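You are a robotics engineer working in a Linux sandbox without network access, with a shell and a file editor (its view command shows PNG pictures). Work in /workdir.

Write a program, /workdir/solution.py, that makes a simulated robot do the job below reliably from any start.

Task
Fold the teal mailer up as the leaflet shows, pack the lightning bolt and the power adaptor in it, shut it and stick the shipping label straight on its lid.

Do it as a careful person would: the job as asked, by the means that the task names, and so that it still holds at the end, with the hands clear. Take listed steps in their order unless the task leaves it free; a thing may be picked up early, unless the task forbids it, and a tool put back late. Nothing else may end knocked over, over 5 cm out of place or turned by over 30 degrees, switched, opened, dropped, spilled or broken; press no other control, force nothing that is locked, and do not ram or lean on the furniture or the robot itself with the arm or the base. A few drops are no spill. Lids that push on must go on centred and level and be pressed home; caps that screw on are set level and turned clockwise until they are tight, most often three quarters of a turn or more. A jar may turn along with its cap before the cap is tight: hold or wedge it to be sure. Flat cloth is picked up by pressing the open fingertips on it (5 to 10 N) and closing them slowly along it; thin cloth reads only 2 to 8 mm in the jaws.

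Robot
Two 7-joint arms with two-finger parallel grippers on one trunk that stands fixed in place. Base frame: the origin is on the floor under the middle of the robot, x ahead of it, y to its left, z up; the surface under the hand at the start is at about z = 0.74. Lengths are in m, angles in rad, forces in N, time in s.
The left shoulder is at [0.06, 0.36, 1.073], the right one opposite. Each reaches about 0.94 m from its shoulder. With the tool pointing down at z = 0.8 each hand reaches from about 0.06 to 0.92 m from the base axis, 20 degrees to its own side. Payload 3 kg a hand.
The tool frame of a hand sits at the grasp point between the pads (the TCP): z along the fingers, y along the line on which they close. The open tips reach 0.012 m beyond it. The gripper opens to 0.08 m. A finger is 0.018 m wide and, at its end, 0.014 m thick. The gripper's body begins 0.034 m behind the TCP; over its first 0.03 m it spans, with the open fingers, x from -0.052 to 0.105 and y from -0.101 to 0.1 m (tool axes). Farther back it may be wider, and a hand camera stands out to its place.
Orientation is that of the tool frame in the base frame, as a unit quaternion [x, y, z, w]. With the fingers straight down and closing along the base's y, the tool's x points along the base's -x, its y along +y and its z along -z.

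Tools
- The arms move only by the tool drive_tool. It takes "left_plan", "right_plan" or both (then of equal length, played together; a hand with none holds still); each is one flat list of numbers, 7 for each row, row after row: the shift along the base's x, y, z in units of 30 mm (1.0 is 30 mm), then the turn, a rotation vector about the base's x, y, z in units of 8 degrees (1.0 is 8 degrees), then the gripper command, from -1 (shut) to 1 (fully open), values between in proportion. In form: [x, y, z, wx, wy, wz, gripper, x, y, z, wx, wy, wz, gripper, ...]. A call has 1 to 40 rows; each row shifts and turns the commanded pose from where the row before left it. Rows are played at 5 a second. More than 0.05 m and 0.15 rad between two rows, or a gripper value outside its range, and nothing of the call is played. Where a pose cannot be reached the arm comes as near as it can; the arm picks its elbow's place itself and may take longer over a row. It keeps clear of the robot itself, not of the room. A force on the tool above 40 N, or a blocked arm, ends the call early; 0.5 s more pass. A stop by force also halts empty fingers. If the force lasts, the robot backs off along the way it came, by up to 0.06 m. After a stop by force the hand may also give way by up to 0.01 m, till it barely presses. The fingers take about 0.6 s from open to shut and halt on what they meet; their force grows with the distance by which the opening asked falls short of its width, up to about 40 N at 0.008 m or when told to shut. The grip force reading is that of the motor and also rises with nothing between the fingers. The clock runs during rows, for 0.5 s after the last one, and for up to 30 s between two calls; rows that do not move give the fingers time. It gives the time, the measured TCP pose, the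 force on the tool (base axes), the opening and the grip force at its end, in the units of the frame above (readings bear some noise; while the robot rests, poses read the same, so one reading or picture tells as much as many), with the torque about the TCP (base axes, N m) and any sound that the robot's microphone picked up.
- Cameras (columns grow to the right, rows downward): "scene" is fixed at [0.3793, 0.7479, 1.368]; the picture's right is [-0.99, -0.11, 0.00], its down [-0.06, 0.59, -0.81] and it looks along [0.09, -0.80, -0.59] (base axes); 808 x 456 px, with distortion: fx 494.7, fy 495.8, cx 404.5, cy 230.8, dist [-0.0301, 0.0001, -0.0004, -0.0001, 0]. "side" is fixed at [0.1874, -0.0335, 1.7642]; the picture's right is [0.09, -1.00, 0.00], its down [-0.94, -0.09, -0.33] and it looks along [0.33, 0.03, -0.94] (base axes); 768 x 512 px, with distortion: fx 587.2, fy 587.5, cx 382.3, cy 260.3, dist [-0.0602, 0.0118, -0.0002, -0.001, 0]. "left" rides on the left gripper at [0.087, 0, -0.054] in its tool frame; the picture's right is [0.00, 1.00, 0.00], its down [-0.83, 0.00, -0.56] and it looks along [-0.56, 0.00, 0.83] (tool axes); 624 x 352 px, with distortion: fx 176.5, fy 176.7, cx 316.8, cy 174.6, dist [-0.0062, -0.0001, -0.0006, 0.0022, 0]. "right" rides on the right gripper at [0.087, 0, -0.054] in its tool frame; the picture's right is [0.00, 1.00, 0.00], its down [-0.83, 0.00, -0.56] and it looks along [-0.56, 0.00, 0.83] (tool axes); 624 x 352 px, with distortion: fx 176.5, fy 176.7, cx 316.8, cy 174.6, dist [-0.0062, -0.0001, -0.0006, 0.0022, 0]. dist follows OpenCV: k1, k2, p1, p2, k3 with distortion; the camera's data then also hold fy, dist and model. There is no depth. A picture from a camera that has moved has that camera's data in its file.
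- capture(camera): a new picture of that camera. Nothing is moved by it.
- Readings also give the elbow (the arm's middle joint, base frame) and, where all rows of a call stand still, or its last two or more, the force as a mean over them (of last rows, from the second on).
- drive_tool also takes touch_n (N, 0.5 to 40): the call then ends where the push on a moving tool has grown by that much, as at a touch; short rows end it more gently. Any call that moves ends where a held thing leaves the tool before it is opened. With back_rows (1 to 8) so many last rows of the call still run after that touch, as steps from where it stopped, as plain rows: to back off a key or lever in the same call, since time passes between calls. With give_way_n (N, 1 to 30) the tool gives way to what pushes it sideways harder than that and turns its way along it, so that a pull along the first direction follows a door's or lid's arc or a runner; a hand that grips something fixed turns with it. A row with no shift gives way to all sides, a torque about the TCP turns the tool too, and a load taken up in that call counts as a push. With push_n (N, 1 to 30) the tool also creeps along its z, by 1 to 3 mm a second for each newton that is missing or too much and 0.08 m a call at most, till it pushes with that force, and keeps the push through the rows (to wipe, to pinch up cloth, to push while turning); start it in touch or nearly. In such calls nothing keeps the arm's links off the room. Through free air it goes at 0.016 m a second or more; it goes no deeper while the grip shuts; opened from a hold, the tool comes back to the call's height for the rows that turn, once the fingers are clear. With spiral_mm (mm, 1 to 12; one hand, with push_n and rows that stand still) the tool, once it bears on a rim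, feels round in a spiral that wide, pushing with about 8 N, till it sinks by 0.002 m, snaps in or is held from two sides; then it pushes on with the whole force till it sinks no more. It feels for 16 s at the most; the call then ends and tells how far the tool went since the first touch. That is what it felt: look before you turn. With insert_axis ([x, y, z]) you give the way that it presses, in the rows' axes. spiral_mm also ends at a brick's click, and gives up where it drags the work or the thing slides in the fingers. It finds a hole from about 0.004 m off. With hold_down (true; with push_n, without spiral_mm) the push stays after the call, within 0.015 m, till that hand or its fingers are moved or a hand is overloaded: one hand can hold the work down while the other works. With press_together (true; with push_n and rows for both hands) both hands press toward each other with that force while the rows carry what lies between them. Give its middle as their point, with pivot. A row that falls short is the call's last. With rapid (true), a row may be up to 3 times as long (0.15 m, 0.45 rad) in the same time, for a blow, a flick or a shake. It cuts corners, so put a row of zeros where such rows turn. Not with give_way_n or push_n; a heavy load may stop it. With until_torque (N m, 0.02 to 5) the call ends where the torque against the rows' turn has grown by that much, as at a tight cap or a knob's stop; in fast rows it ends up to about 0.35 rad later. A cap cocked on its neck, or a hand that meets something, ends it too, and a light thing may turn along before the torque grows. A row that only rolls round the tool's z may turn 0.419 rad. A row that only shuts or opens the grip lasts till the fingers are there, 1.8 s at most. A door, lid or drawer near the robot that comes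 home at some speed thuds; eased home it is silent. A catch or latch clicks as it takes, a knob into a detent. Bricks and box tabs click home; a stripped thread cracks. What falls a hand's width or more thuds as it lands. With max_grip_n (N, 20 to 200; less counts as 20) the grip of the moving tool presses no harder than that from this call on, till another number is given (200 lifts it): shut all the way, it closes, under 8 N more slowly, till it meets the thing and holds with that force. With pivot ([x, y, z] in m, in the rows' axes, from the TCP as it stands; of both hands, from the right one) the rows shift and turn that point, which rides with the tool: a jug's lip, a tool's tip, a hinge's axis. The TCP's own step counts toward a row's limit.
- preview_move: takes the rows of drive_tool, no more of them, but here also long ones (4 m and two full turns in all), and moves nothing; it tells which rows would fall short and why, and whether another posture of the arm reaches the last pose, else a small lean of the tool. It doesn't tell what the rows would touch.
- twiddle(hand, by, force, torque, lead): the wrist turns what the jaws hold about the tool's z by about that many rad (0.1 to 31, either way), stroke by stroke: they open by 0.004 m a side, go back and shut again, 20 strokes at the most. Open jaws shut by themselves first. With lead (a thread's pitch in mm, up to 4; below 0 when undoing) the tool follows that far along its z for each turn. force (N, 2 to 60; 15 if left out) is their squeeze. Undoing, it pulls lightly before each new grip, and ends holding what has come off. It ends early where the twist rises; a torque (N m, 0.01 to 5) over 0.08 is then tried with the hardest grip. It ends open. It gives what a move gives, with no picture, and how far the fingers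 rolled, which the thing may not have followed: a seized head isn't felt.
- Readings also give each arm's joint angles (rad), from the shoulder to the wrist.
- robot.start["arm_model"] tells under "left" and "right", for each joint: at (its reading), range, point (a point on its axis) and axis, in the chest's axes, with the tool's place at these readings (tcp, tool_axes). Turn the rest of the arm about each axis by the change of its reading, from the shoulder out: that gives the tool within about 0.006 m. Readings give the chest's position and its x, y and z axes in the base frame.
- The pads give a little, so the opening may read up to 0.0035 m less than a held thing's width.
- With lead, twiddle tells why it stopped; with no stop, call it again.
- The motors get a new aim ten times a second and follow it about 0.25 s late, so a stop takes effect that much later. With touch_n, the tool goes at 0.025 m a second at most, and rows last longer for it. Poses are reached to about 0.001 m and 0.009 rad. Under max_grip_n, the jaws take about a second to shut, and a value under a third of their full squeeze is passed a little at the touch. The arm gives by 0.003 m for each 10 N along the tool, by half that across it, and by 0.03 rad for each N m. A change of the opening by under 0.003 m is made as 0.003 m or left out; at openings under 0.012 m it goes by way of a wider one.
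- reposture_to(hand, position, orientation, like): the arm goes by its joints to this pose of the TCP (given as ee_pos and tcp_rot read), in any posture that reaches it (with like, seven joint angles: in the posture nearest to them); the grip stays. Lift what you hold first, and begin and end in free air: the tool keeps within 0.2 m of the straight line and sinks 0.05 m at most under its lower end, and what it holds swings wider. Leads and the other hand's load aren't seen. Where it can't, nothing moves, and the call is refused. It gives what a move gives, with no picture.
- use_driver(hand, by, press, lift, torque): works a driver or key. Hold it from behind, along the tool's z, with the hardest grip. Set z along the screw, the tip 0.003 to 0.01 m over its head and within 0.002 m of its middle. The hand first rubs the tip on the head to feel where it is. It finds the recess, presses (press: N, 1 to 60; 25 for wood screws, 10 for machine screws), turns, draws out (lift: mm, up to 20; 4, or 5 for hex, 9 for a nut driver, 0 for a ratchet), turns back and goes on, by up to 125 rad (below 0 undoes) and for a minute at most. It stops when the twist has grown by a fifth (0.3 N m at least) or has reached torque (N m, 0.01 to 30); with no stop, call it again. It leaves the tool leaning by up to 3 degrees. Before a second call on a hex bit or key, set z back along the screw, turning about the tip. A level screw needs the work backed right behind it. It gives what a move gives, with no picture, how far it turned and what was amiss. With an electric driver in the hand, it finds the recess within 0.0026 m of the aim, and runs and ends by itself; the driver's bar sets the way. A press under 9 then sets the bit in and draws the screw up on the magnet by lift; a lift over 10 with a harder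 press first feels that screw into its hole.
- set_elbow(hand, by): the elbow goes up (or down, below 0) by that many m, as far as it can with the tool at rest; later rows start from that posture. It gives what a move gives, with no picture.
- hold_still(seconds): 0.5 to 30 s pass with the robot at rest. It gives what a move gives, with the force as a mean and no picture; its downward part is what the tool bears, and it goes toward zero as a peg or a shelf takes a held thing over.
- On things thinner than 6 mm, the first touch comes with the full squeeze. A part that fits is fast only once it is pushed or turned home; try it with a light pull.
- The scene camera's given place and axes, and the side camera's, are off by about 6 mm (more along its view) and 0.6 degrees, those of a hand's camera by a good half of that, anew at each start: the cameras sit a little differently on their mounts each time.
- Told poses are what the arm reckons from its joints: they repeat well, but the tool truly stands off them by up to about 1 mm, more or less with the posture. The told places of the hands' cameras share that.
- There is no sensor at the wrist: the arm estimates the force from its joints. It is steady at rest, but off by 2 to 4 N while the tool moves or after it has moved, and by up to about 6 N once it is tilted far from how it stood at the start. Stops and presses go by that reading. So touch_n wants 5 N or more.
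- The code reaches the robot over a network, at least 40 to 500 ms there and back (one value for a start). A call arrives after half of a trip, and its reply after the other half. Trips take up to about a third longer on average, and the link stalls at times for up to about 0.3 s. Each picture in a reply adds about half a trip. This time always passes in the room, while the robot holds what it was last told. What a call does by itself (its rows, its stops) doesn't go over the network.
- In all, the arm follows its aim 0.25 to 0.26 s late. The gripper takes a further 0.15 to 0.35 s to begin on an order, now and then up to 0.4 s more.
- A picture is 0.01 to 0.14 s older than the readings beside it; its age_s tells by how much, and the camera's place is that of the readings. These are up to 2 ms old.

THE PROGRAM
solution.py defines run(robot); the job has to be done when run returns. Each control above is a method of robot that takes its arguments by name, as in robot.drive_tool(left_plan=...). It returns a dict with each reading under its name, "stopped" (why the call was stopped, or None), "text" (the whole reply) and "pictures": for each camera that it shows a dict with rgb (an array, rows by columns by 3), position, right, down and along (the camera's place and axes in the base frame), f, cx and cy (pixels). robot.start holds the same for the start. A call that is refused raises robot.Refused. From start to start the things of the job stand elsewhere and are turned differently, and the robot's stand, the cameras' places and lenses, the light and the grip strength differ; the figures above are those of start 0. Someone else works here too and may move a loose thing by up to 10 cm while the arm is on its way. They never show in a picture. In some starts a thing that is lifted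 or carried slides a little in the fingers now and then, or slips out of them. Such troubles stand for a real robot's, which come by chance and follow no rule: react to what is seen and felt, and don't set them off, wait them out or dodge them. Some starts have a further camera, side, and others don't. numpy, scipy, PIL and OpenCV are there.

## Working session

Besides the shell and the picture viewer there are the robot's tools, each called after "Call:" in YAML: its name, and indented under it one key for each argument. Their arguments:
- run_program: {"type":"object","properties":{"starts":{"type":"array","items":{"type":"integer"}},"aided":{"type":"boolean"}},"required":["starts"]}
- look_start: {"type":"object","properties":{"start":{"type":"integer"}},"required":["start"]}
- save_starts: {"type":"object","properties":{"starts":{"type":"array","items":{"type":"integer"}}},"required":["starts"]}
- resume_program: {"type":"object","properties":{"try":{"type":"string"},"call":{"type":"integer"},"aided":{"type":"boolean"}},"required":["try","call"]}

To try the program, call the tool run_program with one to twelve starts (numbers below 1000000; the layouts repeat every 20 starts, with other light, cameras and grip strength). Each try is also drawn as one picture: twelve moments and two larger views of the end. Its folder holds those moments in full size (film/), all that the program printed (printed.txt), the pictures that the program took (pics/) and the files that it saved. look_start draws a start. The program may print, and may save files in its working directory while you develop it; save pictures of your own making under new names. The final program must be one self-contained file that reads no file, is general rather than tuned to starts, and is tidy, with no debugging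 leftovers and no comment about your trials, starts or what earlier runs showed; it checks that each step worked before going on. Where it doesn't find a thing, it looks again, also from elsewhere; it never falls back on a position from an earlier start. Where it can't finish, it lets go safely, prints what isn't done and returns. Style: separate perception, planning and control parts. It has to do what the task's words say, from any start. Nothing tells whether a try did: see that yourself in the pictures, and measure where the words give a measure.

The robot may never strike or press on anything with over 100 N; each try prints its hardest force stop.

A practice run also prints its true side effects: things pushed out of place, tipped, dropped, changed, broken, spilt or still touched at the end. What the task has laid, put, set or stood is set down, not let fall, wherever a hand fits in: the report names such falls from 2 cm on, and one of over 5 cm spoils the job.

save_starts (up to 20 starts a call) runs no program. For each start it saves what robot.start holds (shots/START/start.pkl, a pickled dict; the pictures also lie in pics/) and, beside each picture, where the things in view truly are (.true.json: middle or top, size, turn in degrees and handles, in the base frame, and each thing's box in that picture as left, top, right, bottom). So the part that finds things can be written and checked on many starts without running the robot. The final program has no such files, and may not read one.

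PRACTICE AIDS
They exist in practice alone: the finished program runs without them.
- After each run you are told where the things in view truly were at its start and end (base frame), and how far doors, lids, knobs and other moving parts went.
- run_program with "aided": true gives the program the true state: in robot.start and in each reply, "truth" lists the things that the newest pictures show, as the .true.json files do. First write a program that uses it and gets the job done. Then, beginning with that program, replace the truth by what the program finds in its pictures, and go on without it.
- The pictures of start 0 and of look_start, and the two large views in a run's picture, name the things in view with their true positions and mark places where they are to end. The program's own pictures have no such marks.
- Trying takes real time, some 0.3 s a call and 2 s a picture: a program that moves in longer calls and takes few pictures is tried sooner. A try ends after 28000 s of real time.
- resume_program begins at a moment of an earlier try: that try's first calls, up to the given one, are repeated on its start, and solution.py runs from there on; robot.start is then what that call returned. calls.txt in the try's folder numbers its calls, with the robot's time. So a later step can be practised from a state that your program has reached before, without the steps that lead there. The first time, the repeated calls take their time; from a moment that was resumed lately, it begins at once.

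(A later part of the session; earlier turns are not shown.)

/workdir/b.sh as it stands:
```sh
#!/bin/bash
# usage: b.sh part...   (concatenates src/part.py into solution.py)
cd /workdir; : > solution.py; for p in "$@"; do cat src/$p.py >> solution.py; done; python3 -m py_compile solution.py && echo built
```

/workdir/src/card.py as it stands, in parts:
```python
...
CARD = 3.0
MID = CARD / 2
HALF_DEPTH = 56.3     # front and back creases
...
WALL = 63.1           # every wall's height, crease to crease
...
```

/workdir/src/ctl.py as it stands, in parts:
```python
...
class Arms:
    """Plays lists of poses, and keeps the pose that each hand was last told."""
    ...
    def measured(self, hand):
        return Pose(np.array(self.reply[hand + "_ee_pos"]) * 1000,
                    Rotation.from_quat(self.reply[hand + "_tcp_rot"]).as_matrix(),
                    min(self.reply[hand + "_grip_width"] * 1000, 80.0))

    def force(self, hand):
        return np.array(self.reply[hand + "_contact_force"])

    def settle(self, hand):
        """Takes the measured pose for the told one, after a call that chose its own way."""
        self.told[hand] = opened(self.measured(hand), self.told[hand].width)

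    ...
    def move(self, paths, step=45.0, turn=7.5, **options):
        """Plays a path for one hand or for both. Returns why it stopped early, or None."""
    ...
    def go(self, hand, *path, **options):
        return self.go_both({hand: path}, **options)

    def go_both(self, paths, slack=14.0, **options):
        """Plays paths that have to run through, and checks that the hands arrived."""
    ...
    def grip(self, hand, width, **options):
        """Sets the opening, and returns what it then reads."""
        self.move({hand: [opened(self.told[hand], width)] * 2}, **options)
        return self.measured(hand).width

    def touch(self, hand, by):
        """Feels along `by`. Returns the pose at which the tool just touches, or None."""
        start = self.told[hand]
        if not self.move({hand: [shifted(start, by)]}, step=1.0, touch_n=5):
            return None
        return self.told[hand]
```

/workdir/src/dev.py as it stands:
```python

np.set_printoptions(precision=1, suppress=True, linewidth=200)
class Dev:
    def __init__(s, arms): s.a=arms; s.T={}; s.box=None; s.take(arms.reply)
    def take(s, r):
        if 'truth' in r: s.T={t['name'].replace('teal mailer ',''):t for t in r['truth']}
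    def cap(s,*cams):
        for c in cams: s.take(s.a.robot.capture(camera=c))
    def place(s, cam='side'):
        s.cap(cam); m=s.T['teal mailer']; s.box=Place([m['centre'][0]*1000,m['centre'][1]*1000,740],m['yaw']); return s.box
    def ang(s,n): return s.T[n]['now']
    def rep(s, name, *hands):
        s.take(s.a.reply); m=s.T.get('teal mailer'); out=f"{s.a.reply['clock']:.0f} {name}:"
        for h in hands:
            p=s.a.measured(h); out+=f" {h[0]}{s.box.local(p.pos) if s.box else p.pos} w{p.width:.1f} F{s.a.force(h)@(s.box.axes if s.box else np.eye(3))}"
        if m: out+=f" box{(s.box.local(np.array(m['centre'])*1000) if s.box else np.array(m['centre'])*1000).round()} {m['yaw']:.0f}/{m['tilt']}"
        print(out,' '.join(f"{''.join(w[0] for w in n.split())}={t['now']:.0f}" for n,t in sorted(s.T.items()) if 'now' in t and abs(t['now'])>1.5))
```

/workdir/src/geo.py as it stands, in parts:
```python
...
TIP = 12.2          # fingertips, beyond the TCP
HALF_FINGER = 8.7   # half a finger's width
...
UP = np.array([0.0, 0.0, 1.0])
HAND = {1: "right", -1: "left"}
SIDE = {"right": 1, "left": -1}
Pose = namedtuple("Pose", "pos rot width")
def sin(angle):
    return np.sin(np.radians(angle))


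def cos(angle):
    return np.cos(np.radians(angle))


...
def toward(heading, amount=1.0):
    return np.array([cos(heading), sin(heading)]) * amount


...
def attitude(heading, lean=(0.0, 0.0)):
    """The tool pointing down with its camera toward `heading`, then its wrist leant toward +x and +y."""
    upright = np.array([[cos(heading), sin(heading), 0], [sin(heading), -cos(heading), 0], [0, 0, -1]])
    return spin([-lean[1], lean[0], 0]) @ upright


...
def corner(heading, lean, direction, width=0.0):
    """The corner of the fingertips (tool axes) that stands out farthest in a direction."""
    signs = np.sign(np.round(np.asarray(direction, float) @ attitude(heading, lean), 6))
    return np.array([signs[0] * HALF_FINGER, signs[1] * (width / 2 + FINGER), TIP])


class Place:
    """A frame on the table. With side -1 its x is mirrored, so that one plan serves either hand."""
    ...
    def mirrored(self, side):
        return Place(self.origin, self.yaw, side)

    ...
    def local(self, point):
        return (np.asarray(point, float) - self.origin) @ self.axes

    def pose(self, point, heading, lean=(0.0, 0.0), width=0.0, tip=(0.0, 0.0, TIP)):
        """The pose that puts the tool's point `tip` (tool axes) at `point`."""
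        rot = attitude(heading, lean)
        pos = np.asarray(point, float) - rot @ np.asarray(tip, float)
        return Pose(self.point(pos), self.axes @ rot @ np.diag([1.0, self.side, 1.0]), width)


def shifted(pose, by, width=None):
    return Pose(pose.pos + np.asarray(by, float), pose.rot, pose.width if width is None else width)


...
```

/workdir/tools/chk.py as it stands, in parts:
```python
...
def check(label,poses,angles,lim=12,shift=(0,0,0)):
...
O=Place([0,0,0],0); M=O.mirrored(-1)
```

```bash
cd /workdir && for r in runs/00[5-9]*; do echo $r; cut -c1-250 $r/printed.txt | head -16; done
```

```text
runs/005_start16
[0.4232 0.0016 0.74  ] -82.12659316027103
[ 0.5249 -0.0144  0.7568] [-2.5  2.5 22.1]
STOP stopped in row 5 (right hand): the force on the tool changed by as much as was asked; the commanded pose now lies on the row's line, as far along as the tool got
z0 0.19999999999997087
down [  30.4 -120.8    0.8] [-0.7 -0.6  1.6] [29.9 98.6 16.8] [-2.8  2.6 22.7] ([0.423, 0.002, 0.742], -82.0, 0) 
0 [  30.5 -119.     0.7] [-6.4 -0.9  1. ] [30.1 99.  16.8] [-2.6  2.3 23.9] ([0.424, 0.002, 0.742], -82.0, 0) 
15 [  29.6 -117.8   15.9] [-8.7 -0.8 -0.5] [30.2 99.5 17. ] [-1.5  2.  22.5] ([0.424, 0.002, 0.746], -82.0, 4) bw=4 fw=1
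30 [  30.1 -114.8   32.3] [-11.3  -1.3   0.5] [ 30.3 100.1  16.9] [ 0.3  1.7 21.7] ([0.426, 0.002, 0.75], -82.0, 9) bw=9 fw=4
45 [  30.2 -109.3   47.5] [-19.3  -2.5   2.2] [ 30.4 101.4  17. ] [ 2.6  2.4 22.9] ([0.427, 0.002, 0.753], -82.0, 11) bw=11 fw=11
60 [ 29.5 -94.6  64.5] [-9.7 -1.3  3.3] [ 30.6 102.1  16.9] [ 4.2  1.7 21.3] ([0.428, 0.002, 0.75], -83.0, 9) bw=9 fw=38 row=1
75 [ 30.  -73.4  69.5] [0.3 0.5 0.8] [ 30.6 102.1  16.9] [ 3.7  1.7 21.6] ([0.427, 0.002, 0.742], -83.0, 0) fw=22
90 [ 29.8 -55.1  65.3] [-1.3  0.8  0.5] [ 30.6 102.1  16.9] [ 3.5  2.  21.8] ([0.427, 0.002, 0.742], -83.0, 0) fw=22
rel [ 30.1 -55.6  74.7] [-1.5  1.8 -0.7] [ 30.6 102.   16.9] [ 3.   1.7 22.7] ([0.427, 0.002, 0.742], -83.0, 0) fw=22
wait [ 30.  -55.6  74.6] [-1.3  1.7 -0.4] [ 30.6 102.   16.9] [ 3.4  1.6 21.8] ([0.427, 0.002, 0.742], -83.0, 0) fw=22
wait [ 30.  -55.6  74.6] [-1.3  1.6 -0.4] [ 30.6 102.   16.9] [ 3.2  1.6 21.8] ([0.427, 0.002, 0.742], -83.0, 0) fw=22
wait [ 30.  -55.6  74.6] [-1.5  1.9 -0.5] [ 30.7 101.9  16.9] [ 3.1  1.6 21.8] ([0.427, 0.002, 0.742], -83.0, 0) fw=22
runs/006_start16
[0.426 0.003 0.74 ] -83.0
[0.4707 0.0078 0.7581] [-4.3  0.5 16.1]
a [ 30.2 -94.2  34.9] [-10.5  -0.8   6.8] [ 1.2 -0.6 15.1] ([0.429, 0.003, 0.741], -82.0, 0) fw=51
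60 [ 30.3 -81.6  42.4] [-5.9 -0.2  2.6] [ 0.9 -0.6 15.5] ([0.429, 0.003, 0.741], -82.0, 0) fw=64
60 [ 30.3 -81.5  42.5] [-5.3  0.2  2.6] [ 1.  -0.6 15.4] ([0.429, 0.003, 0.741], -82.0, 0) fw=65
   rel [  30.  -118.8   25.4] [0.3 1.8 1.7] [ 0.9 -0.9 15.4] ([0.429, 0.003, 0.741], -82.0, 0) fw=33
   rel [  29.9 -118.7   25.4] [0.1 1.7 1.7] [ 0.8 -0.7 15.7] ([0.429, 0.003, 0.741], -82.0, 0) fw=33
90 [ 29.7 -59.3  51.1] [-5.9 -0.3 -0.8] [ 2.   0.3 16.2] ([0.43, 0.003, 0.741], -82.0, 0) fw=85
90 [ 29.7 -59.3  51.1] [-5.6  0.2 -1.7] [ 2.4  0.1 15.6] ([0.43, 0.003, 0.742], -82.0, 0) fw=85
   rel [  30.5 -119.3   25. ] [-1.9  0.2  0. ] [ 2.3  0.  15.5] ([0.43, 0.003, 0.741], -82.0, 0) fw=45
   rel [  30.7 -119.2   25. ] [-1.9  0.5  0. ] [ 2.1  0.2 15.7] ([0.43, 0.003, 0.741], -82.0, 0) fw=45
110 [ 29.5 -40.8  50.1] [-4.7  1.2  2.8] [ 2.4 -0.1 15.2] ([0.43, 0.003, 0.741], -82.0, 0) fw=105
110 [ 29.5 -40.8  49.9] [-4.9  1.3  2.7] [ 2.2 -0.1 15.6] ([0.43, 0.003, 0.741], -82.0, 0) fw=105
   rel [ 30.7 -94.6  33.1] [-0.4  1.1  2.5] [ 1.6  0.3 13.4] ([0.43, 0.003, 0.741], -82.0, 0) fw=57
   rel [ 30.9 -94.4  32.9] [-0.1  0.3  2.5] [ 1.4  1.5 14.2] ([0.43, 0.003, 0.741], -82.0, 0) fw=57
130 [ 29.4 -25.9  41.8] [-3.3  0.2  4.3] [ 1.4  1.3 14. ] ([0.43, 0.003, 0.741], -82.0, 0) fw=125
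runs/007_start6
[ 0.4569 -0.0133  0.74  ] -78.45255488463648
[ 0.4963 -0.0051  0.7551] [-5.5  3.  12. ]
STOP stopped in row 2 (left hand): the force on the tool passed its limit at 40 N (the readings are from after the stop); the commanded pose is now the measured one
dragged [327.9 -73.7 260.2] [ 1.1  0.4 -0.3] [-1.   0.3 -0.1] ([0.456, -0.013, 0.741], -79.0, 0) 
[ 0.4563 -0.0134  0.74  ] -78.56754626248502
[0.4409 0.0652 0.7573] [-5.3  2.2 20.3]
15 [  74.4 -111.7   15.5] [ 0.7 -1.2  1.4] [-4.9  1.8 20. ] ([0.457, -0.013, 0.741], -79.0, 0) 
5 [  74.4 -111.7   15.4] [-5.3 -5.5 29.7] [-3.6  1.7 19.2] ([0.457, -0.013, 0.741], -79.0, 0) 
STOP stopped in row 3 (right hand): the force on the tool passed its limit at 51 N (the readings are from after the stop); the commanded pose is now the measured one
-5 [  75.3 -111.    15.6] [-0.4 -1.4  0.6] [-1.1  1.5  1.5] ([0.457, -0.013, 0.741], -79.0, 0) 
STOP stopped in row 5 (right hand): the force on the tool passed its limit at 50 N (the readings are from after the stop); the commanded pose is now the measured one
-15 [  75.2 -111.5   15.4] [-0.9 -0.8  1.9] [-0.3 -0.1 -1.6] ([0.457, -0.013, 0.742], -79.0, 0) 
STOP stopped in row 5 (right hand): the force on the tool passed its limit at 48 N (the readings are from after the stop); the commanded pose is now the measured one
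-25 [  75.4 -111.7   15.4] [-1.1 -1.2  3.5] [-0.4 -0.1 -1.3] ([0.457, -0.013, 0.742], -79.0, 0) 
rel [  74.8 -111.5   29.6] [-0.2 -0.8 -1.2] [-0.4  0.2 -1.5] ([0.457, -0.013, 0.742], -79.0, 0) 
(array([0.4995, 0.1205, 1.0001]), array([[-0.002 ,  1.    , -0.0038],
runs/008_start6
[ 0.4569 -0.0133  0.74  ] -78.45255488463648
above [496.2  -6.  757.1] [ 0.    -0.002 -1.   ] [-1.8  0.1 -0.5] [0.17, -0.13, 0.01] ([0.457, -0.013, 0.741], -78.0, 0)  t 5.0
pressed 4 [496.3  -5.6 755.2] [ 0.002  0.    -1.   ] [-2.9  0.5  4.7] [0.28, -0.08, 0.07] ([0.457, -0.013, 0.741], -78.0, 0)  t 7.2
zero [496.3  -5.6 755.2] [ 0.002  0.    -1.   ] [-2.9  0.6  4.8] [0.27, -0.1, 0.09] ([0.457, -0.013, 0.741], -78.0, 0)  t 8.2
zero [496.3  -5.7 755.2] [ 0.002  0.    -1.   ] [-2.9  0.7  4.7] [0.27, -0.09, 0.07] ([0.457, -0.013, 0.741], -78.0, 0)  t 9.2
drag 1 [486.5  -6.2 755. ] [ 0.002  0.    -1.   ] [3.2 0.9 5.2] [0.08, 0.12, -0.11] ([0.453, -0.014, 0.741], -78.0, 0)  t 11.8
drag 2 [501.6  -5.6 755.3] [ 0.  0. -1.] [-5.1 -0.2  6.8] [0.05, -0.31, -0.08] ([0.459, -0.014, 0.741], -78.0, 0)  t 14.0
drag 4 [483.   -5.  755.5] [ 0.002  0.    -1.   ] [ 2.9 -0.4  5.6] [0.38, 0.18, 0.0] ([0.453, -0.015, 0.741], -79.0, 0)  t 15.6
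turn 1 [481.7  -5.8 754.9] [ 0.  0. -1.] [-2.   0.7  5.7] [0.04, -0.03, 0.15] ([0.453, -0.015, 0.741], -79.0, 0)  t 17.2
turn 3 [482.1  -5.7 754.9] [ 0.  0. -1.] [-0.8 -0.4  5.9] [0.1, -0.08, -0.15] ([0.453, -0.015, 0.741], -78.0, 0)  t 18.7
turn 6 [482.6  -5.9 755.1] [ 0.  0. -1.] [ 0.6 -0.9  5.4] [0.1, -0.02, -0.09] ([0.452, -0.015, 0.741], -80.0, 0)  t 19.9
up [481.8  -5.5 762.1] [ 0.  0. -1.] [-1.1  0.  -2.3] [-0.01, -0.1, -0.07] ([0.452, -0.015, 0.741], -80.0, 0)  t 20.9
push8 [482.4  -5.5 755.2] [ 0.002  0.    -1.   ] [-4.5  2.7 10.2] [0.11, -0.11, 0.02] ([0.452, -0.015, 0.741], -80.0, 0)  t 22.9
pdrag 2 [497.4  -5.7 755.2] [ 0.  0. -1.] [-6.5 -0.2  9.6] [0.13, -0.1, 0.06] ([0.46, -0.015, 0.741], -80.0, 0)  t 25.1
pdrag 4 [468.3  -5.1 755.2] [ 0.004  0.    -1.   ] [4.  2.3 6.5] [0.09, 0.08, -0.14] ([0.447, -0.016, 0.741], -80.0, 0)  t 27.4
pdrag 8 [435.7  -5.6 755.1] [ 0.004  0.    -1.   ] [3.6 0.4 6.6] [0.09, -0.07, -0.02] ([0.434, -0.017, 0.741], -80.0, 0)  t 28.8
runs/009_start16
[0.43  0.003 0.74 ] -82.0 ([0.43, 0.003, 0.742], -82.0, 0) fw=74
pinched [242.6 -86.8 169.7] [-1.6 -0.1  1.6] [-0.6  0.   2.6] 0.0026 ([0.427, 0.002, 0.742], -82.0, 0) fw=74
upright [242.7 -87.  169.7] [-1.8 -0.2  1.5] [-3.3  0.5  8.3] 0.0026 ([0.427, 0.001, 0.741], -82.0, 0) fw=90
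at ear [125.5 -81.4  41.4] [-1.8 -2.1  2.3] [-2.2  0.6 10.6] 0.0026 ([0.428, 0.002, 0.742], -82.0, 0) fw=90 rfe=3
ear 100 [ 97.7 -12.2  40.8] [-1.4 -2.9  1.7] [-0.1  2.7  7.3] 0.0026 ([0.428, 0.003, 0.742], -81.0, 0) fw=90 rfe=101
rel [134.6 -56.1  41. ] [ 0.6 -1.4  1.5] [ 1.1 -1.2  2.8] 0.0026 ([0.428, 0.002, 0.742], -82.0, 0) fw=90 rfe=51
behind [ 74.8 -14.   40.8] [-0.1  0.3  0.2] [ 1.1 -2.7  4. ] 0.0026 ([0.428, 0.002, 0.742], -82.0, 0) fw=90 rfe=51
20 [123.7 -27.9  41.3] [1.4 1.9 0.5] [ 0.3 -1.8  4.4] 0.0026 ([0.428, 0.002, 0.742], -82.0, 0) fw=90 rfe=17
   rel [ 82.5 -12.   40.4] [-3.1  1.1  1.3] [-0.1 -0.4  4.1] 0.0026 ([0.428, 0.002, 0.741], -82.0, 0) fw=90 rfe=36
0 [131.7 -41.   40.5] [0.6 1.  2.2] [-0.4 -0.1  4.5] 0.0026 ([0.427, 0.002, 0.742], -82.0, 0) fw=90 rfe=-8
   rel [ 97.7 -12.6  40.7] [-3.2 -0.3 -0.7] [-1.  -0.1  5.5] 0.0026 ([0.428, 0.002, 0.742], -82.0, 0) fw=90 rfe=12
-20 [134.8 -56.2  41. ] [-0.6 -0.6  1.7] [-1.3 -0.1  5.2] 0.0026 ([0.427, 0.002, 0.742], -82.0, 0) fw=90 rfe=-26
   rel [112.2 -17.6  40.7] [-1.7 -0.2  0.7] [-0.3  0.7  4.9] 0.0026 ([0.428, 0.002, 0.742], -82.0, 0) fw=90 rfe=-6
-50 [128.6 -78.7  40.9] [ 1.1 -0.9  0.7] [-0.7 -1.   6.5] 0.0026 ([0.427, 0.002, 0.742], -82.0, 0) fw=90 rfe=-52
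   rel [118.8 -22.6  41.1] [-1.6 -1.   0.3] [-0.4 -1.1  6.1] 0.0026 ([0.428, 0.002, 0.742], -82.0, 0) fw=90 rfe=-7
-80 [112.1 -95.   41.2] [ 0.7 -0.9  0.2] [-0.1  0.2  5.3] 0.0026 ([0.427, 0.002, 0.742], -82.0, 0) fw=90 rfe=-77
```

View /workdir/runs/013_start16/film.png

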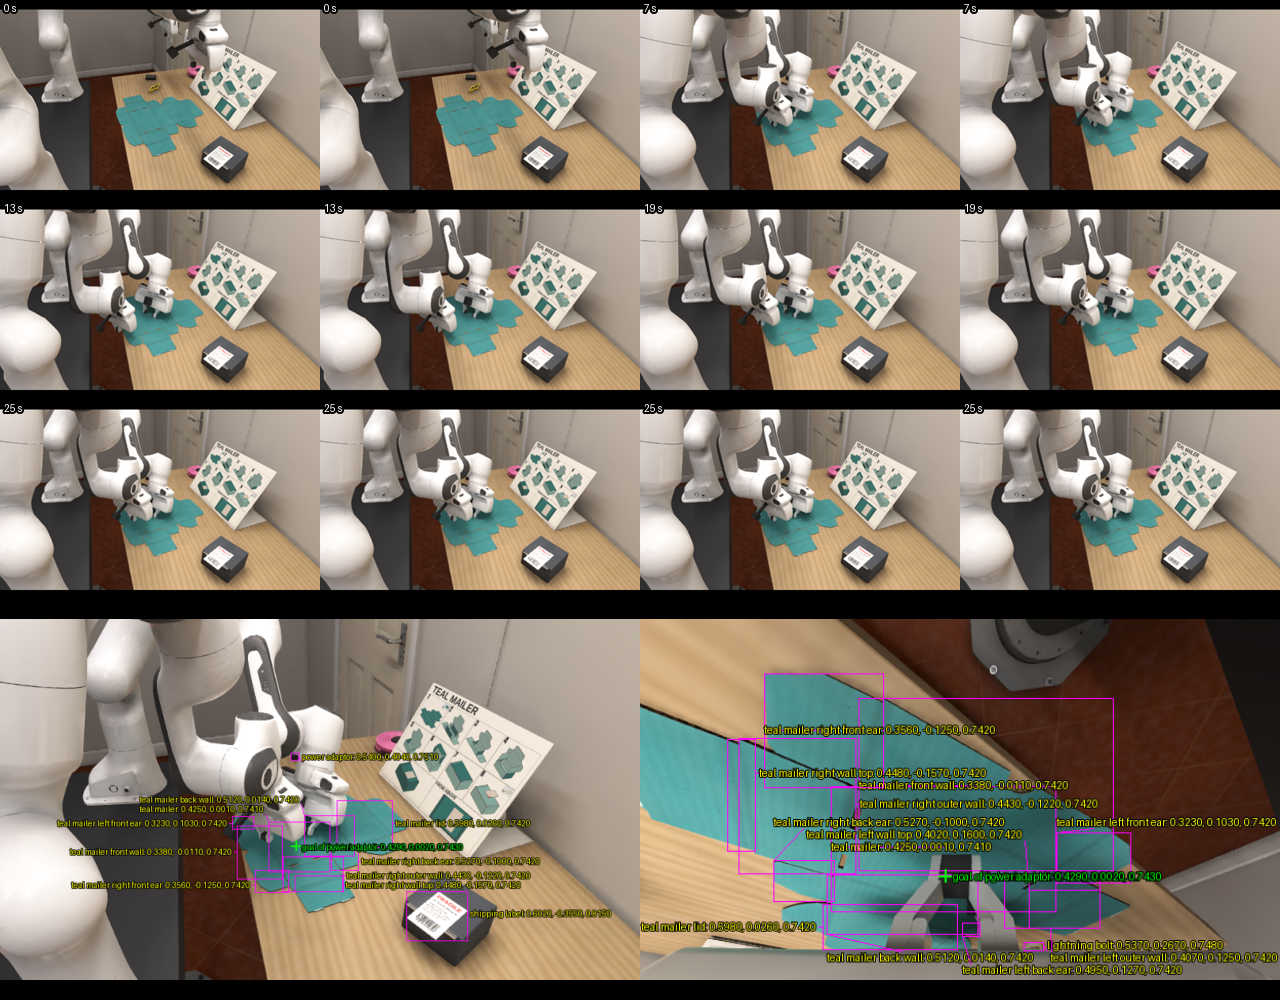

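```bash
cd /workdir && cat > /tmp/c1.py <<'E'
exec(open('/workdir/tools/chk.py').read())
for hh,amt,hx,hy in ((120,25,-25,36),(90,25,0,45),(90,22,-10,45),(105,22,-15,42)):
  lean=toward(hh,amt)
  H=O.pose((hx,hy,3),hh,lean,40,corner(hh,lean,-UP))
  for lh,lx in ((-60,28),(-90,25)):
    for y,z,fw in ((-56,40,92),(-36,38,120)):
      L=O.pose((lx,y,z),lh,tip=corner(lh,(0,0),(0,1,0)))
      check(f'{hh},{amt},{hx},{hy} {lh} {y}',[H,L],{'front':fw},lim=8)
E
python3 /tmp/c1.py
```

```text
120,25,-25,36 -60 -56 0finger/floor 0; 0finger/back 2; 1finger/front -1; HH block-block 36
120,25,-25,36 -60 -36 0finger/floor 0; 0finger/back 2; 0body/left front ear 7; 1finger/front -1; HH block-block 19
120,25,-25,36 -90 -56 0finger/floor 0; 0finger/back 2; 1finger/front -1; HH block-block 31
120,25,-25,36 -90 -36 0finger/floor 0; 0finger/back 2; 0body/left front ear 7; 1finger/front -1; HH block-block 15
90,25,0,45 -60 -56 0finger/floor 0; 1finger/front -1; HH block-block 35
90,25,0,45 -60 -36 0finger/floor 0; 1finger/front -1; HH block-block 15
90,25,0,45 -90 -56 0finger/floor 0; 1finger/front -1; HH block-block 31
90,25,0,45 -90 -36 0finger/floor 0; 1finger/front -1; HH block-block 12
90,22,-10,45 -60 -56 0finger/floor 0; 1finger/front -1; HH block-block 31
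90,22,-10,45 -60 -36 0finger/floor 0; 1finger/front -1; HH block-block 12
90,22,-10,45 -90 -56 0finger/floor 0; 1finger/front -1; HH block-block 28
90,22,-10,45 -90 -36 0finger/floor 0; 1finger/front -1; HH block-block 9
105,22,-15,42 -60 -56 0finger/floor 0; 1finger/front -1; HH block-block 33
105,22,-15,42 -60 -36 0finger/floor 0; 1finger/front -1; HH block-block 14
105,22,-15,42 -90 -56 0finger/floor 0; 1finger/front -1; HH block-block 29
105,22,-15,42 -90 -36 0finger/floor 0; 1finger/front -1; HH block-block 10
```

```bash
cd /workdir && cat > src/s0.py <<'E'

PRESS = 8.0   # a hand told this far into the table presses with about 20 N


def raise_front(arms, box, side, d):
    lifter, holder = HAND[side], HAND[-side]
    frame = box.mirrored(side)
    lean = toward(120, 25)

    def hold(z):
        return frame.pose((-20, 36, z), 120, lean, 40, corner(120, lean, -UP))

    nail = np.array([-HALF_FINGER, 0, TIP])

    def lift(y, z):
        return frame.pose((28, y, z), -90, tip=nail)

    def push(path, angle):
        arms.move({lifter: path}, push_n=8, insert_axis=[float(v) for v in frame.axes @ (0, cos(angle), -sin(angle))])

    edge = -HALF_DEPTH - WALL
    arms.go_both({holder: [hold(120), hold(8)], lifter: [lift(-62, 120), lift(-62, 7)]})
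    floor = frame.local(arms.touch(lifter, -9 * UP).pos)[2] - TIP - CARD
    d.rep(f'table {floor:.1f}', lifter, holder)
    arms.go_both({lifter: [lift(-62, 12), lift(edge - 6, 12)], holder: [1.0, hold(floor + CARD - PRESS)]})
    for first, last in ((0, 32), (12, 46)):
        arms.go(lifter, lift(edge - 6, 6), 1.5, lift(edge - 6, floor + 0.3), lift(edge - 3, floor + 0.3), step=15)
        d.rep('down', lifter, holder)
        push([arms.told[lifter]] * 2, 0)
        d.rep('in', lifter)
        start = arms.told[lifter]
        arc = [shifted(start, frame.axes @ (0, WALL * (cos(first) - cos(t)), WALL * (sin(t) - sin(first))))
               for t in np.linspace(first, last, 7)[1:]]
        push(arc, (first + last) / 2)
        d.rep(last, lifter)
        if not first:
            arms.go(lifter, lift(edge - 6, 25), step=15)
            arms.settle(lifter)
    arms.go(lifter, lift(-85, 42), lift(-58, 42), step=5)
    d.rep('over', lifter, holder)
    arms.go(lifter, lift(-100, 45), step=15)
    arms.go_both({lifter: [lift(-100, 140)], holder: [hold(10), hold(140)]})
    for hand in SIDE:
        arms.settle(hand)
    d.rep('free', lifter, holder)


def wall_pinch(frame, x, angle, width, radius=48.0, lift=0.0):
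    """The jaws astride the front wall, which stands at `angle`."""
    point = (x, -HALF_DEPTH - radius * cos(angle), MID + radius * sin(angle) + lift)
    return frame.pose(point, 0, (0, angle - 90), width, tip=(0, 0, 0))


def park(hand):
    return Pose(np.array([380.0, -SIDE[hand] * 330.0, 1000.0]), attitude(-SIDE[hand] * 90), 0.0)
E
cat > src/x2.py <<'E'

def main(a,d):
    B=d.place()
    raise_front(a,B,1,d)
    a.go('left',park('left')); B=d.place(); d.rep('seen')
    h='right'
    a.go(h,wall_pinch(B,60,65,60,130),wall_pinch(B,60,65,60)); d.cap(h)
    print(a.grip(h,0)); d.rep('pinched',h)
    a.go(h,*[wall_pinch(B,60,t,0) for t in range(75,126,10)],step=8); d.rep('125',h)
    a.go(h,*[wall_pinch(B,60,t,0) for t in range(115,74,-10)],step=8); d.rep('75',h)
    a.go(h,wall_pinch(B,60,70,0,lift=15),wall_pinch(B,60,55,0,lift=50),step=8,turn=4); d.rep('lifted',h)
    G=Place([410,0,740],-90)
    a.go(h,wall_pinch(G,60,55,0,lift=50),step=15,turn=4); d.box=G; d.cap('scene'); d.rep('carried',h)
    print(d.T['tuck flap'], d.T['left lid wing'])
E
cat >> src/dev.py <<'E'
def run(robot):
    a=Arms(robot); d=Dev(a)
    try: main(a,d)
    except Trouble as e:
        print('TROUBLE',e); print(a.reply['text'][:420]); d.rep('trouble','left','right')
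E
./b.sh geo card ctl dev s0 x2
```

```text
built
```

Call:
run_program:
  starts: [16]
  aided: true

```text
start 16: the program crashed; ended at 54 s after 24 calls; force stops 0; side effects: none; picture: runs/014_start16/film.png
truly, at the start (base frame, m): teal mailer middle [0.423, 0.002, 0.741], turned -82.0 degrees; lightning bolt middle [0.537, 0.267, 0.748], turned -145.0 degrees; teal mailer inside top [0.427, 0.002, 0.743], turned -82.0 degrees; power adaptor middle [0.549, 0.404, 0.751], turned 160.0 degrees; shipping label middle [0.602, -0.355, 0.815], turned -65.0 degrees; label feeder middle [0.637, -0.339, 0.777], turned -65.0 degrees; teal mailer left lid wing middle [0.582, 0.13, 0.741], turned to 0.0 degrees (shut 90.0, open 0.0); teal mailer right back ear middle [0.525, -0.1, 0.741], turned to 0.0 degrees (shut 90.0, open 0.0); teal mailer right inner wall middle [0.45, -0.191, 0.741], turned to 0.0 degrees (shut 90.0, open 0.0); teal mailer right wall top middle [0.445, -0.157, 0.741], turned to 0.0 degrees (shut 90.0, open 0.0); teal mailer left back ear middle [0.493, 0.127, 0.741], turned to 0.0 degrees (shut 90.0, open 0.0); teal mailer right lid wing middle [0.611, -0.079, 0.741], turned to 0.0 degrees (shut 90.0, open 0.0); teal mailer right outer wall middle [0.44, -0.122, 0.741], turned to -0.0 degrees (shut 90.0, open 0.0); teal mailer left inner wall middle [0.397, 0.194, 0.741], turned to 0.0 degrees (shut 90.0, open 0.0); pink neon reel middle [0.875, 0.38, 0.758], turned 12.0 degrees; teal mailer left wall top middle [0.401, 0.16, 0.741], turned to 0.0 degrees (shut 90.0, open 0.0)
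truly, at the end (base frame, m): teal mailer middle [0.424, 0.001, 0.742], turned -82.0 degrees; lightning bolt middle [0.537, 0.267, 0.748], turned -145.0 degrees; teal mailer inside top [0.428, 0.002, 0.743], turned -82.0 degrees; power adaptor middle [0.549, 0.404, 0.751], turned 160.0 degrees; shipping label middle [0.602, -0.355, 0.815], turned -65.0 degrees; teal mailer front wall middle [0.337, -0.01, 0.742], turned to 0.1 degrees (shut 90.0, open 0.0); teal mailer right front ear middle [0.353, -0.124, 0.742], turned to 0.0 degrees (shut 90.0, open 0.0); teal mailer right outer wall middle [0.441, -0.122, 0.742], turned to 0.0 degrees (shut 90.0, open 0.0); teal mailer right wall top middle [0.445, -0.157, 0.742], turned to -0.0 degrees (shut 90.0, open 0.0); teal mailer left front ear middle [0.322, 0.104, 0.742], turned to 0.0 degrees (shut 90.0, open 0.0); teal mailer right inner wall middle [0.45, -0.191, 0.742], turned to -0.0 degrees (shut 90.0, open 0.0); teal mailer back wall middle [0.511, 0.013, 0.742], turned to 0.0 degrees (shut 90.0, open 0.0); teal mailer left outer wall middle [0.407, 0.125, 0.742], turned to 0.0 degrees (shut 90.0, open 0.0); teal mailer right back ear middle [0.525, -0.101, 0.742], turned to 0.0 degrees (shut 90.0, open 0.0); teal mailer left wall top middle [0.402, 0.16, 0.742], turned to -0.0 degrees (shut 90.0, open 0.0); teal mailer left back ear middle [0.494, 0.127, 0.742], turned to 0.0 degrees (shut 90.0, open 0.0)
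truly, parts that move: teal mailer left lid wing turns from 90 (shut) to 0 (open) degrees: 0 at the start, 0 to 0 on the way, 0 at the end; teal mailer right back ear turns from 90 (shut) to 0 (open) degrees: 0 at the start, 0 to 0 on the way, 0 at the end; teal mailer right inner wall turns from 90 (shut) to 0 (open) degrees: 0 at the start, 0 to 0 on the way, -0 at the end; teal mailer right wall top turns from 90 (shut) to 0 (open) degrees: 0 at the start, 0 to 0 on the way, -0 at the end; teal mailer left back ear turns from 90 (shut) to 0 (open) degrees: 0 at the start, 0 to 0 on the way, 0 at the end; teal mailer right lid wing turns from 90 (shut) to 0 (open) degrees: 0 at the start, 0 to 0 on the way, -0 at the end; teal mailer right outer wall turns from 90 (shut) to 0 (open) degrees: -0 at the start, -0 to -0 on the way, 0 at the end; teal mailer left inner wall turns from 90 (shut) to 0 (open) degrees: 0 at the start, 0 to 0 on the way, 0 at the end
9 table 0.4: r[ 27.6 -70.3  15.6] w0.0 F[ 2.6 -0.1  2.8] l[-19.2  34.2  22.7] w39.8 F[-0.3  0.6  2.1] box[0. 0. 2.] -82/0 
15 down: r[  28.3 -131.9   13.2] w0.0 F[-0.5 -1.4  1.4] l[-18.8  34.2  17.7] w39.8 F[-4.4 -5.9 24.2] box[0. 0. 1.] -82/0 
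16 in: r[  28.3 -129.7   13. ] w0.0 F[-0.4 -1.9  0.4] box[0. 0. 1.] -82/0 
18 32: r[  28.2 -113.    44.6] w0.0 F[-1.4 -1.5 -2.8] box[0. 0. 1.] -82/0 
22 down: r[  27.8 -131.1   13.4] w0.0 F[ 0.2 -4.   0.5] l[-18.7  34.3  17.7] w39.8 F[-3.9 -5.4 24.1] box[ 1. -0.  1.] -82/0 
24 in: r[  28.2 -128.7   13. ] w0.0 F[-1.3 -2.4  1.3] box[ 1. -0.  1.] -82/0 
26 46: r[  28.4 -105.8   42.3] w0.0 F[ 0.4 -2.8 -0.9] box[1. 1. 1.] -82/0 
29 over: r[ 28.2 -68.8  54. ] w0.0 F[ 0.2 -0.3 -1. ] l[-18.4  34.9  17.7] w39.8 F[-3.6 -4.5 23.4] box[1. 1. 1.] -82/0 
33 free: r[  27.8 -111.3  151.9] w0.0 F[-0.5 -0.2 -0.1] l[-18.8  33.9 154.3] w39.8 F[0.5 0.6 1.3] box[1. 1. 2.] -82/0 
35 seen: box[0. 0. 2.] -82/0 
0.0
43 pinched: r[ 60.  -76.9  45.4] w0.0 F[ 0.2 -2.1  1.5] box[0. 0. 2.] -82/0 
46 125: r[ 59.  -29.   41.1] w0.0 F[-2.4 -1.1  0.5] box[0. 0. 2.] -82/0 
49 75: r[ 59.6 -68.6  48. ] w0.0 F[-0.9 -0.3  2.1] box[0. 0. 2.] -82/0 
52 lifted: r[ 60.  -84.5  90.8] w0.0 F[-0.8 -1.3  0.9] box[0. 0. 2.] -82/0 
53 carried: r[ 60.4 -84.2  90.9] w0.0 F[-0.4  0.7  1.6] box[-1. 14.  2.] -82/0 
Traceback (most recent call last):
  File "solution.py", line 291, in run
    try: main(a,d)
         ~~~~^^^^^
  File "solution.py", line 362, in main
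    print(d.T['tuck flap'], d.T['left lid wing'])
          ~~~^^^^^^^^^^^^^
KeyError: 'tuck flap'
```

```bash
cd /workdir && python3 - <<'E'
s=open('src/s0.py').read()
s=s.replace("push([arms.told[lifter]] * 2, 0)","push([arms.told[lifter]] * 7, 0)")
s=s.replace("lift(edge - 3, floor + 0.3)","lift(edge - 2, floor + 0.3)")
open('src/s0.py','w').write(s)
s=open('src/x2.py').read()
s=s.replace("    print(d.T['tuck flap'], d.T['left lid wing'])","    d.cap('side'); d.where('tuck flap','left lid wing')")
s=s.replace("d.rep('seen')","d.rep('seen')\n    if d.ang('front wall')<30: return")
open('src/x2.py','w').write(s)
s=open('src/dev.py').read()
s=s.replace("    def ang(s,n)","    def where(s,*ns): print({n:s.box.local(np.array(s.T[n]['centre'])*1000).round() for n in ns if n in s.T})\n    def ang(s,n)")
open('src/dev.py','w').write(s)
E
./b.sh geo card ctl dev s0 x2
```

```text
built
```

Call:
run_program:
  starts: [16]
  aided: true

```text
start 16: the program ran to its end; ended at 39 s after 16 calls; force stops 1, the hardest at 40 N; side effects: none; picture: runs/015_start16/film.png
truly, at the start (base frame, m): teal mailer middle [0.423, 0.002, 0.741], turned -82.0 degrees; lightning bolt middle [0.537, 0.267, 0.748], turned -145.0 degrees; teal mailer inside top [0.427, 0.002, 0.743], turned -82.0 degrees; power adaptor middle [0.549, 0.404, 0.751], turned 160.0 degrees; shipping label middle [0.602, -0.355, 0.815], turned -65.0 degrees; label feeder middle [0.637, -0.339, 0.777], turned -65.0 degrees; teal mailer left lid wing middle [0.582, 0.13, 0.741], turned to 0.0 degrees (shut 90.0, open 0.0); teal mailer right back ear middle [0.525, -0.1, 0.741], turned to 0.0 degrees (shut 90.0, open 0.0); teal mailer right inner wall middle [0.45, -0.191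, 0.741], turned to 0.0 degrees (shut 90.0, open 0.0); teal mailer right wall top middle [0.445, -0.157, 0.741], turned to 0.0 degrees (shut 90.0, open 0.0); teal mailer left back ear middle [0.493, 0.127, 0.741], turned to 0.0 degrees (shut 90.0, open 0.0); teal mailer right lid wing middle [0.611, -0.079, 0.741], turned to 0.0 degrees (shut 90.0, open 0.0); teal mailer right outer wall middle [0.44, -0.122, 0.741], turned to -0.0 degrees (shut 90.0, open 0.0); teal mailer left inner wall middle [0.397, 0.194, 0.741], turned to 0.0 degrees (shut 90.0, open 0.0); pink neon reel middle [0.875, 0.38, 0.758], turned 12.0 degrees; teal mailer left wall top middle [0.401, 0.16, 0.741], turned to 0.0 degrees (shut 90.0, open 0.0)
truly, at the end (base frame, m): teal mailer middle [0.428, 0.002, 0.741], turned -81.0 degrees; lightning bolt middle [0.537, 0.267, 0.748], turned -145.0 degrees; teal mailer inside top [0.432, 0.003, 0.743], turned -81.0 degrees; power adaptor middle [0.549, 0.404, 0.751], turned 160.0 degrees; shipping label middle [0.602, -0.355, 0.815], turned -65.0 degrees; teal mailer front wall middle [0.342, -0.011, 0.742], turned to 0.4 degrees (shut 90.0, open 0.0); teal mailer right front ear middle [0.36, -0.125, 0.742], turned to 0.0 degrees (shut 90.0, open 0.0); teal mailer left front ear middle [0.325, 0.102, 0.742], turned to 0.0 degrees (shut 90.0, open 0.0); teal mailer right outer wall middle [0.448, -0.121, 0.742], turned to 0.0 degrees (shut 90.0, open 0.0); teal mailer right wall top middle [0.453, -0.156, 0.742], turned to -0.0 degrees (shut 90.0, open 0.0); teal mailer left outer wall middle [0.409, 0.126, 0.742], turned to 0.0 degrees (shut 90.0, open 0.0); teal mailer right inner wall middle [0.458, -0.19, 0.742], turned to -0.0 degrees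 (shut 90.0, open 0.0); teal mailer back wall middle [0.515, 0.016, 0.741], turned to -0.0 degrees (shut 90.0, open 0.0); teal mailer left wall top middle [0.404, 0.16, 0.742], turned to -0.0 degrees (shut 90.0, open 0.0); teal mailer right back ear middle [0.532, -0.098, 0.742], turned to 0.0 degrees (shut 90.0, open 0.0); teal mailer left back ear middle [0.496, 0.129, 0.742], turned to 0.0 degrees (shut 90.0, open 0.0)
truly, parts that move: teal mailer left lid wing turns from 90 (shut) to 0 (open) degrees: 0 at the start, 0 to 0 on the way, 0 at the end; teal mailer right back ear turns from 90 (shut) to 0 (open) degrees: 0 at the start, 0 to 0 on the way, 0 at the end; teal mailer right inner wall turns from 90 (shut) to 0 (open) degrees: 0 at the start, 0 to 0 on the way, -0 at the end; teal mailer right wall top turns from 90 (shut) to 0 (open) degrees: 0 at the start, 0 to 0 on the way, -0 at the end; teal mailer left back ear turns from 90 (shut) to 0 (open) degrees: 0 at the start, 0 to 0 on the way, 0 at the end; teal mailer right lid wing turns from 90 (shut) to 0 (open) degrees: 0 at the start, 0 to 0 on the way, 0 at the end; teal mailer right outer wall turns from 90 (shut) to 0 (open) degrees: -0 at the start, -0 to -0 on the way, 0 at the end; teal mailer left inner wall turns from 90 (shut) to 0 (open) degrees: 0 at the start, 0 to 0 on the way, 0 at the end
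9 table 0.4: r[ 27.6 -70.3  15.6] w0.0 F[ 2.6 -0.1  2.8] l[-19.2  34.2  22.7] w39.8 F[-0.3  0.6  2.1] box[0. 0. 2.] -82/0 
15 down: r[  28.3 -130.9   13.1] w0.0 F[-0.1 -2.2  1.1] l[-18.8  34.2  17.7] w39.8 F[-4.4 -5.9 24.1] box[0. 0. 1.] -82/0 
18 in: r[  28.8 -126.8   12.6] w0.0 F[-0.4 -7.6  4.1] box[1. 1. 1.] -82/0 
20 32: r[  28.6 -111.2   44.5] w0.0 F[-0.7  0.3 -0.3] box[1. 2. 1.] -82/0 
24 down: r[  28.1 -130.1   13. ] w0.0 F[-1.  -2.2 -0.8] l[-18.4  35.8  17.7] w39.8 F[-2.9 -2.9 22.9] box[1. 2. 1.] -82/0 
26 in: r[  28.2 -125.8   13.2] w0.0 F[-3.1 -7.5  0.7] box[1. 2. 1.] -82/0 
28 46: r[  29.1 -123.7   19.7] w0.0 F[-0.5  0.9  0.2] box[1. 6. 2.] -81/0 
32 over: r[ 28.9 -69.1  54.5] w0.0 F[ 0.3 -4.   0.8] l[-18.6  36.8  18.1] w39.8 F[0.6 0.4 3.4] box[1. 5. 1.] -81/0 
36 free: r[  28.9 -110.9  152.7] w0.0 F[ 0.3 -1.  -1.9] l[-19.   36.8 162.4] w39.8 F[0.9 1.6 1.8] box[1. 5. 1.] -81/0 
38 seen: box[0. 0. 1.] -81/0
```

```bash
cd /workdir && cat runs/015_start16/calls.txt | head -8; cat > src/x3.py <<'E'

def main(a,d):
    arms=a; B=Place([423.2,1.6,740],-82.1); d.box=B; frame=B; lifter='right'
    nail = np.array([-HALF_FINGER, 0, TIP])
    def lift(y, z): return frame.pose((28, y, z), -90, tip=nail)
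    def push(path, angle,n): arms.move({lifter: path}, push_n=n, insert_axis=[float(v) for v in frame.axes @ (0, cos(angle), -sin(angle))])
    edge=-119.4; floor=0.4
    arms.go(lifter, lift(edge - 6, 6), 1.5, lift(edge - 6, floor + 0.3), lift(edge - 1, floor + 0.3), step=15)
    d.cap('right')
    N=13
    push([arms.told[lifter]]*6,0,N); d.rep('in',lifter,'left')
    for t in range(0,36,4):
        s=arms.told[lifter]
        push([shifted(s, frame.axes @ (0, WALL * (cos(t) - cos(u)), WALL * (sin(u) - sin(t)))) for u in (t+2,t+4)],t+2,N)
        d.rep(t+4,lifter); w=d.ang('front wall')
        print('   tip below mid-edge',round(1.5+63*sin(w)-(B.local(arms.measured(lifter).pos)[2]-TIP),2),w)
        if w<t-6: break
E
./b.sh geo card ctl dev s0 x3
```

```text
1 0.3 s capture
2 6.7 s drive_tool
3 9.0 s drive_tool
4 12.6 s drive_tool
5 15.2 s drive_tool
6 17.6 s drive_tool
7 19.8 s drive_tool
8 21.2 s drive_tool
built
```

Call:
resume_program:
  try: "015_start16"
  call: 4
  aided: true

```text
start 16: the program ran to its end; ended at 22 s after 6 calls; force stops 1, the hardest at 40 N; side effects: order box is still touched; picture: runs/016_start16/film.png
truly, at the start (base frame, m): teal mailer middle [0.423, 0.002, 0.741], turned -82.0 degrees; lightning bolt middle [0.537, 0.267, 0.748], turned -145.0 degrees; teal mailer inside top [0.427, 0.002, 0.743], turned -82.0 degrees; power adaptor middle [0.549, 0.404, 0.751], turned 160.0 degrees; shipping label middle [0.602, -0.355, 0.815], turned -65.0 degrees; label feeder middle [0.637, -0.339, 0.777], turned -65.0 degrees; teal mailer left lid wing middle [0.582, 0.13, 0.741], turned to 0.0 degrees (shut 90.0, open 0.0); teal mailer right back ear middle [0.525, -0.1, 0.741], turned to 0.0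 degrees (shut 90.0, open 0.0); teal mailer right inner wall middle [0.45, -0.191, 0.741], turned to 0.0 degrees (shut 90.0, open 0.0); teal mailer right wall top middle [0.445, -0.157, 0.741], turned to 0.0 degrees (shut 90.0, open 0.0); teal mailer left back ear middle [0.493, 0.127, 0.741], turned to 0.0 degrees (shut 90.0, open 0.0); teal mailer right lid wing middle [0.611, -0.079, 0.741], turned to 0.0 degrees (shut 90.0, open 0.0); teal mailer right outer wall middle [0.44, -0.122, 0.741], turned to -0.0 degrees (shut 90.0, open 0.0); teal mailer left inner wall middle [0.397, 0.194, 0.741], turned to 0.0 degrees (shut 90.0, open 0.0); pink neon reel middle [0.875, 0.38, 0.758], turned 12.0 degrees; teal mailer left wall top middle [0.401, 0.16, 0.741], turned to 0.0 degrees (shut 90.0, open 0.0)
truly, at the end (base frame, m): teal mailer middle [0.427, 0.002, 0.741], turned -82.0 degrees; lightning bolt middle [0.537, 0.267, 0.748], turned -145.0 degrees; teal mailer inside top [0.431, 0.002, 0.743], turned -82.0 degrees; power adaptor middle [0.549, 0.404, 0.751], turned 160.0 degrees; shipping label middle [0.602, -0.355, 0.815], turned -65.0 degrees; teal mailer front wall middle [0.34, -0.011, 0.742], turned to 0.0 degrees (shut 90.0, open 0.0); teal mailer back wall middle [0.514, 0.014, 0.741], turned to 0.0 degrees (shut 90.0, open 0.0); teal mailer right front ear middle [0.358, -0.125, 0.742], turned to 0.0 degrees (shut 90.0, open 0.0); teal mailer left back ear middle [0.496, 0.128, 0.742], turned to 0.0 degrees (shut 90.0, open 0.0); teal mailer left outer wall middle [0.409, 0.125, 0.742], turned to 0.0 degrees (shut 90.0, open 0.0); teal mailer lid middle [0.6, 0.027, 0.741], turned to -0.0 degrees (shut 90.0, open 0.0); teal mailer left wall top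 middle [0.404, 0.16, 0.742], turned to 0.0 degrees (shut 90.0, open 0.0); teal mailer right back ear middle [0.529, -0.1, 0.742], turned to 0.0 degrees (shut 90.0, open 0.0); teal mailer left front ear middle [0.325, 0.103, 0.742], turned to 0.0 degrees (shut 90.0, open 0.0); teal mailer right outer wall middle [0.445, -0.122, 0.742], turned to 0.1 degrees (shut 90.0, open 0.0); teal mailer left lid wing middle [0.585, 0.131, 0.741], turned to 0.0 degrees (shut 90.0, open 0.0)
truly, parts that move: teal mailer left lid wing turns from 90 (shut) to 0 (open) degrees: 0 at the start, 0 to 0 on the way, 0 at the end; teal mailer right back ear turns from 90 (shut) to 0 (open) degrees: 0 at the start, 0 to 0 on the way, 0 at the end; teal mailer right inner wall turns from 90 (shut) to 0 (open) degrees: 0 at the start, 0 to 0 on the way, 0 at the end; teal mailer right wall top turns from 90 (shut) to 0 (open) degrees: 0 at the start, 0 to 0 on the way, -0 at the end; teal mailer left back ear turns from 90 (shut) to 0 (open) degrees: 0 at the start, 0 to 0 on the way, 0 at the end; teal mailer right lid wing turns from 90 (shut) to 0 (open) degrees: 0 at the start, 0 to 0 on the way, 0 at the end; teal mailer right outer wall turns from 90 (shut) to 0 (open) degrees: -0 at the start, -0 to 0.1 on the way, 0.1 at the end; teal mailer left inner wall turns from 90 (shut) to 0 (open) degrees: 0 at the start, 0 to 0 on the way, 0 at the end
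18 in: r[  28.2 -126.6   13.1] w0.0 F[-2.  -1.  -0.4] l[-19.4  36.   18. ] w39.8 F[-0.4  0.1  2.2] box[-0.  3.  1.] -82/0 
19 4: r[  28.1 -122.    17.1] w0.0 F[ 0.5 -1.7 -0.4] box[0. 4. 1.] -82/0 
   tip below mid-edge -3.4 0.0
20 8: r[  28.1 -115.8   21.6] w0.0 F[ 0.1 -2.2 -0.7] box[0. 4. 1.] -82/0 
   tip below mid-edge -7.9 0.0
22 12: r[  28.3 -110.3   25.2] w0.0 F[-2.1 -1.3  0. ] box[0. 4. 1.] -82/0 
   tip below mid-edge -11.5 0.0
```

```bash
cd /workdir && python3 - <<'E'
s=open('src/x3.py').read()
s=s.replace("lift(edge - 1, floor + 0.3)","lift(edge - 2, floor + 0.3)")
s=s.replace("""    N=13
    push([arms.told[lifter]]*6,0,N); d.rep('in',lifter,'left')""","""    N=8
    for k in range(5):
        arms.go(lifter,shifted(arms.told[lifter],frame.axes@(0,.7,0)),shifted(arms.told[lifter],frame.axes@(0,.7,0))); d.rep('in',lifter,'left')
        if (arms.force(lifter)@frame.axes)[1]<-7: break""")
s=s.replace("range(0,36,4)","range(0,36,3)").replace("(t+2,t+4)],t+2,N","(t+1.5,t+3)],t+1.5,N").replace("d.rep(t+4","d.rep(t+3")
open('src/x3.py','w').write(s)
E
./b.sh geo card ctl dev s0 x3
```

```text
built
```

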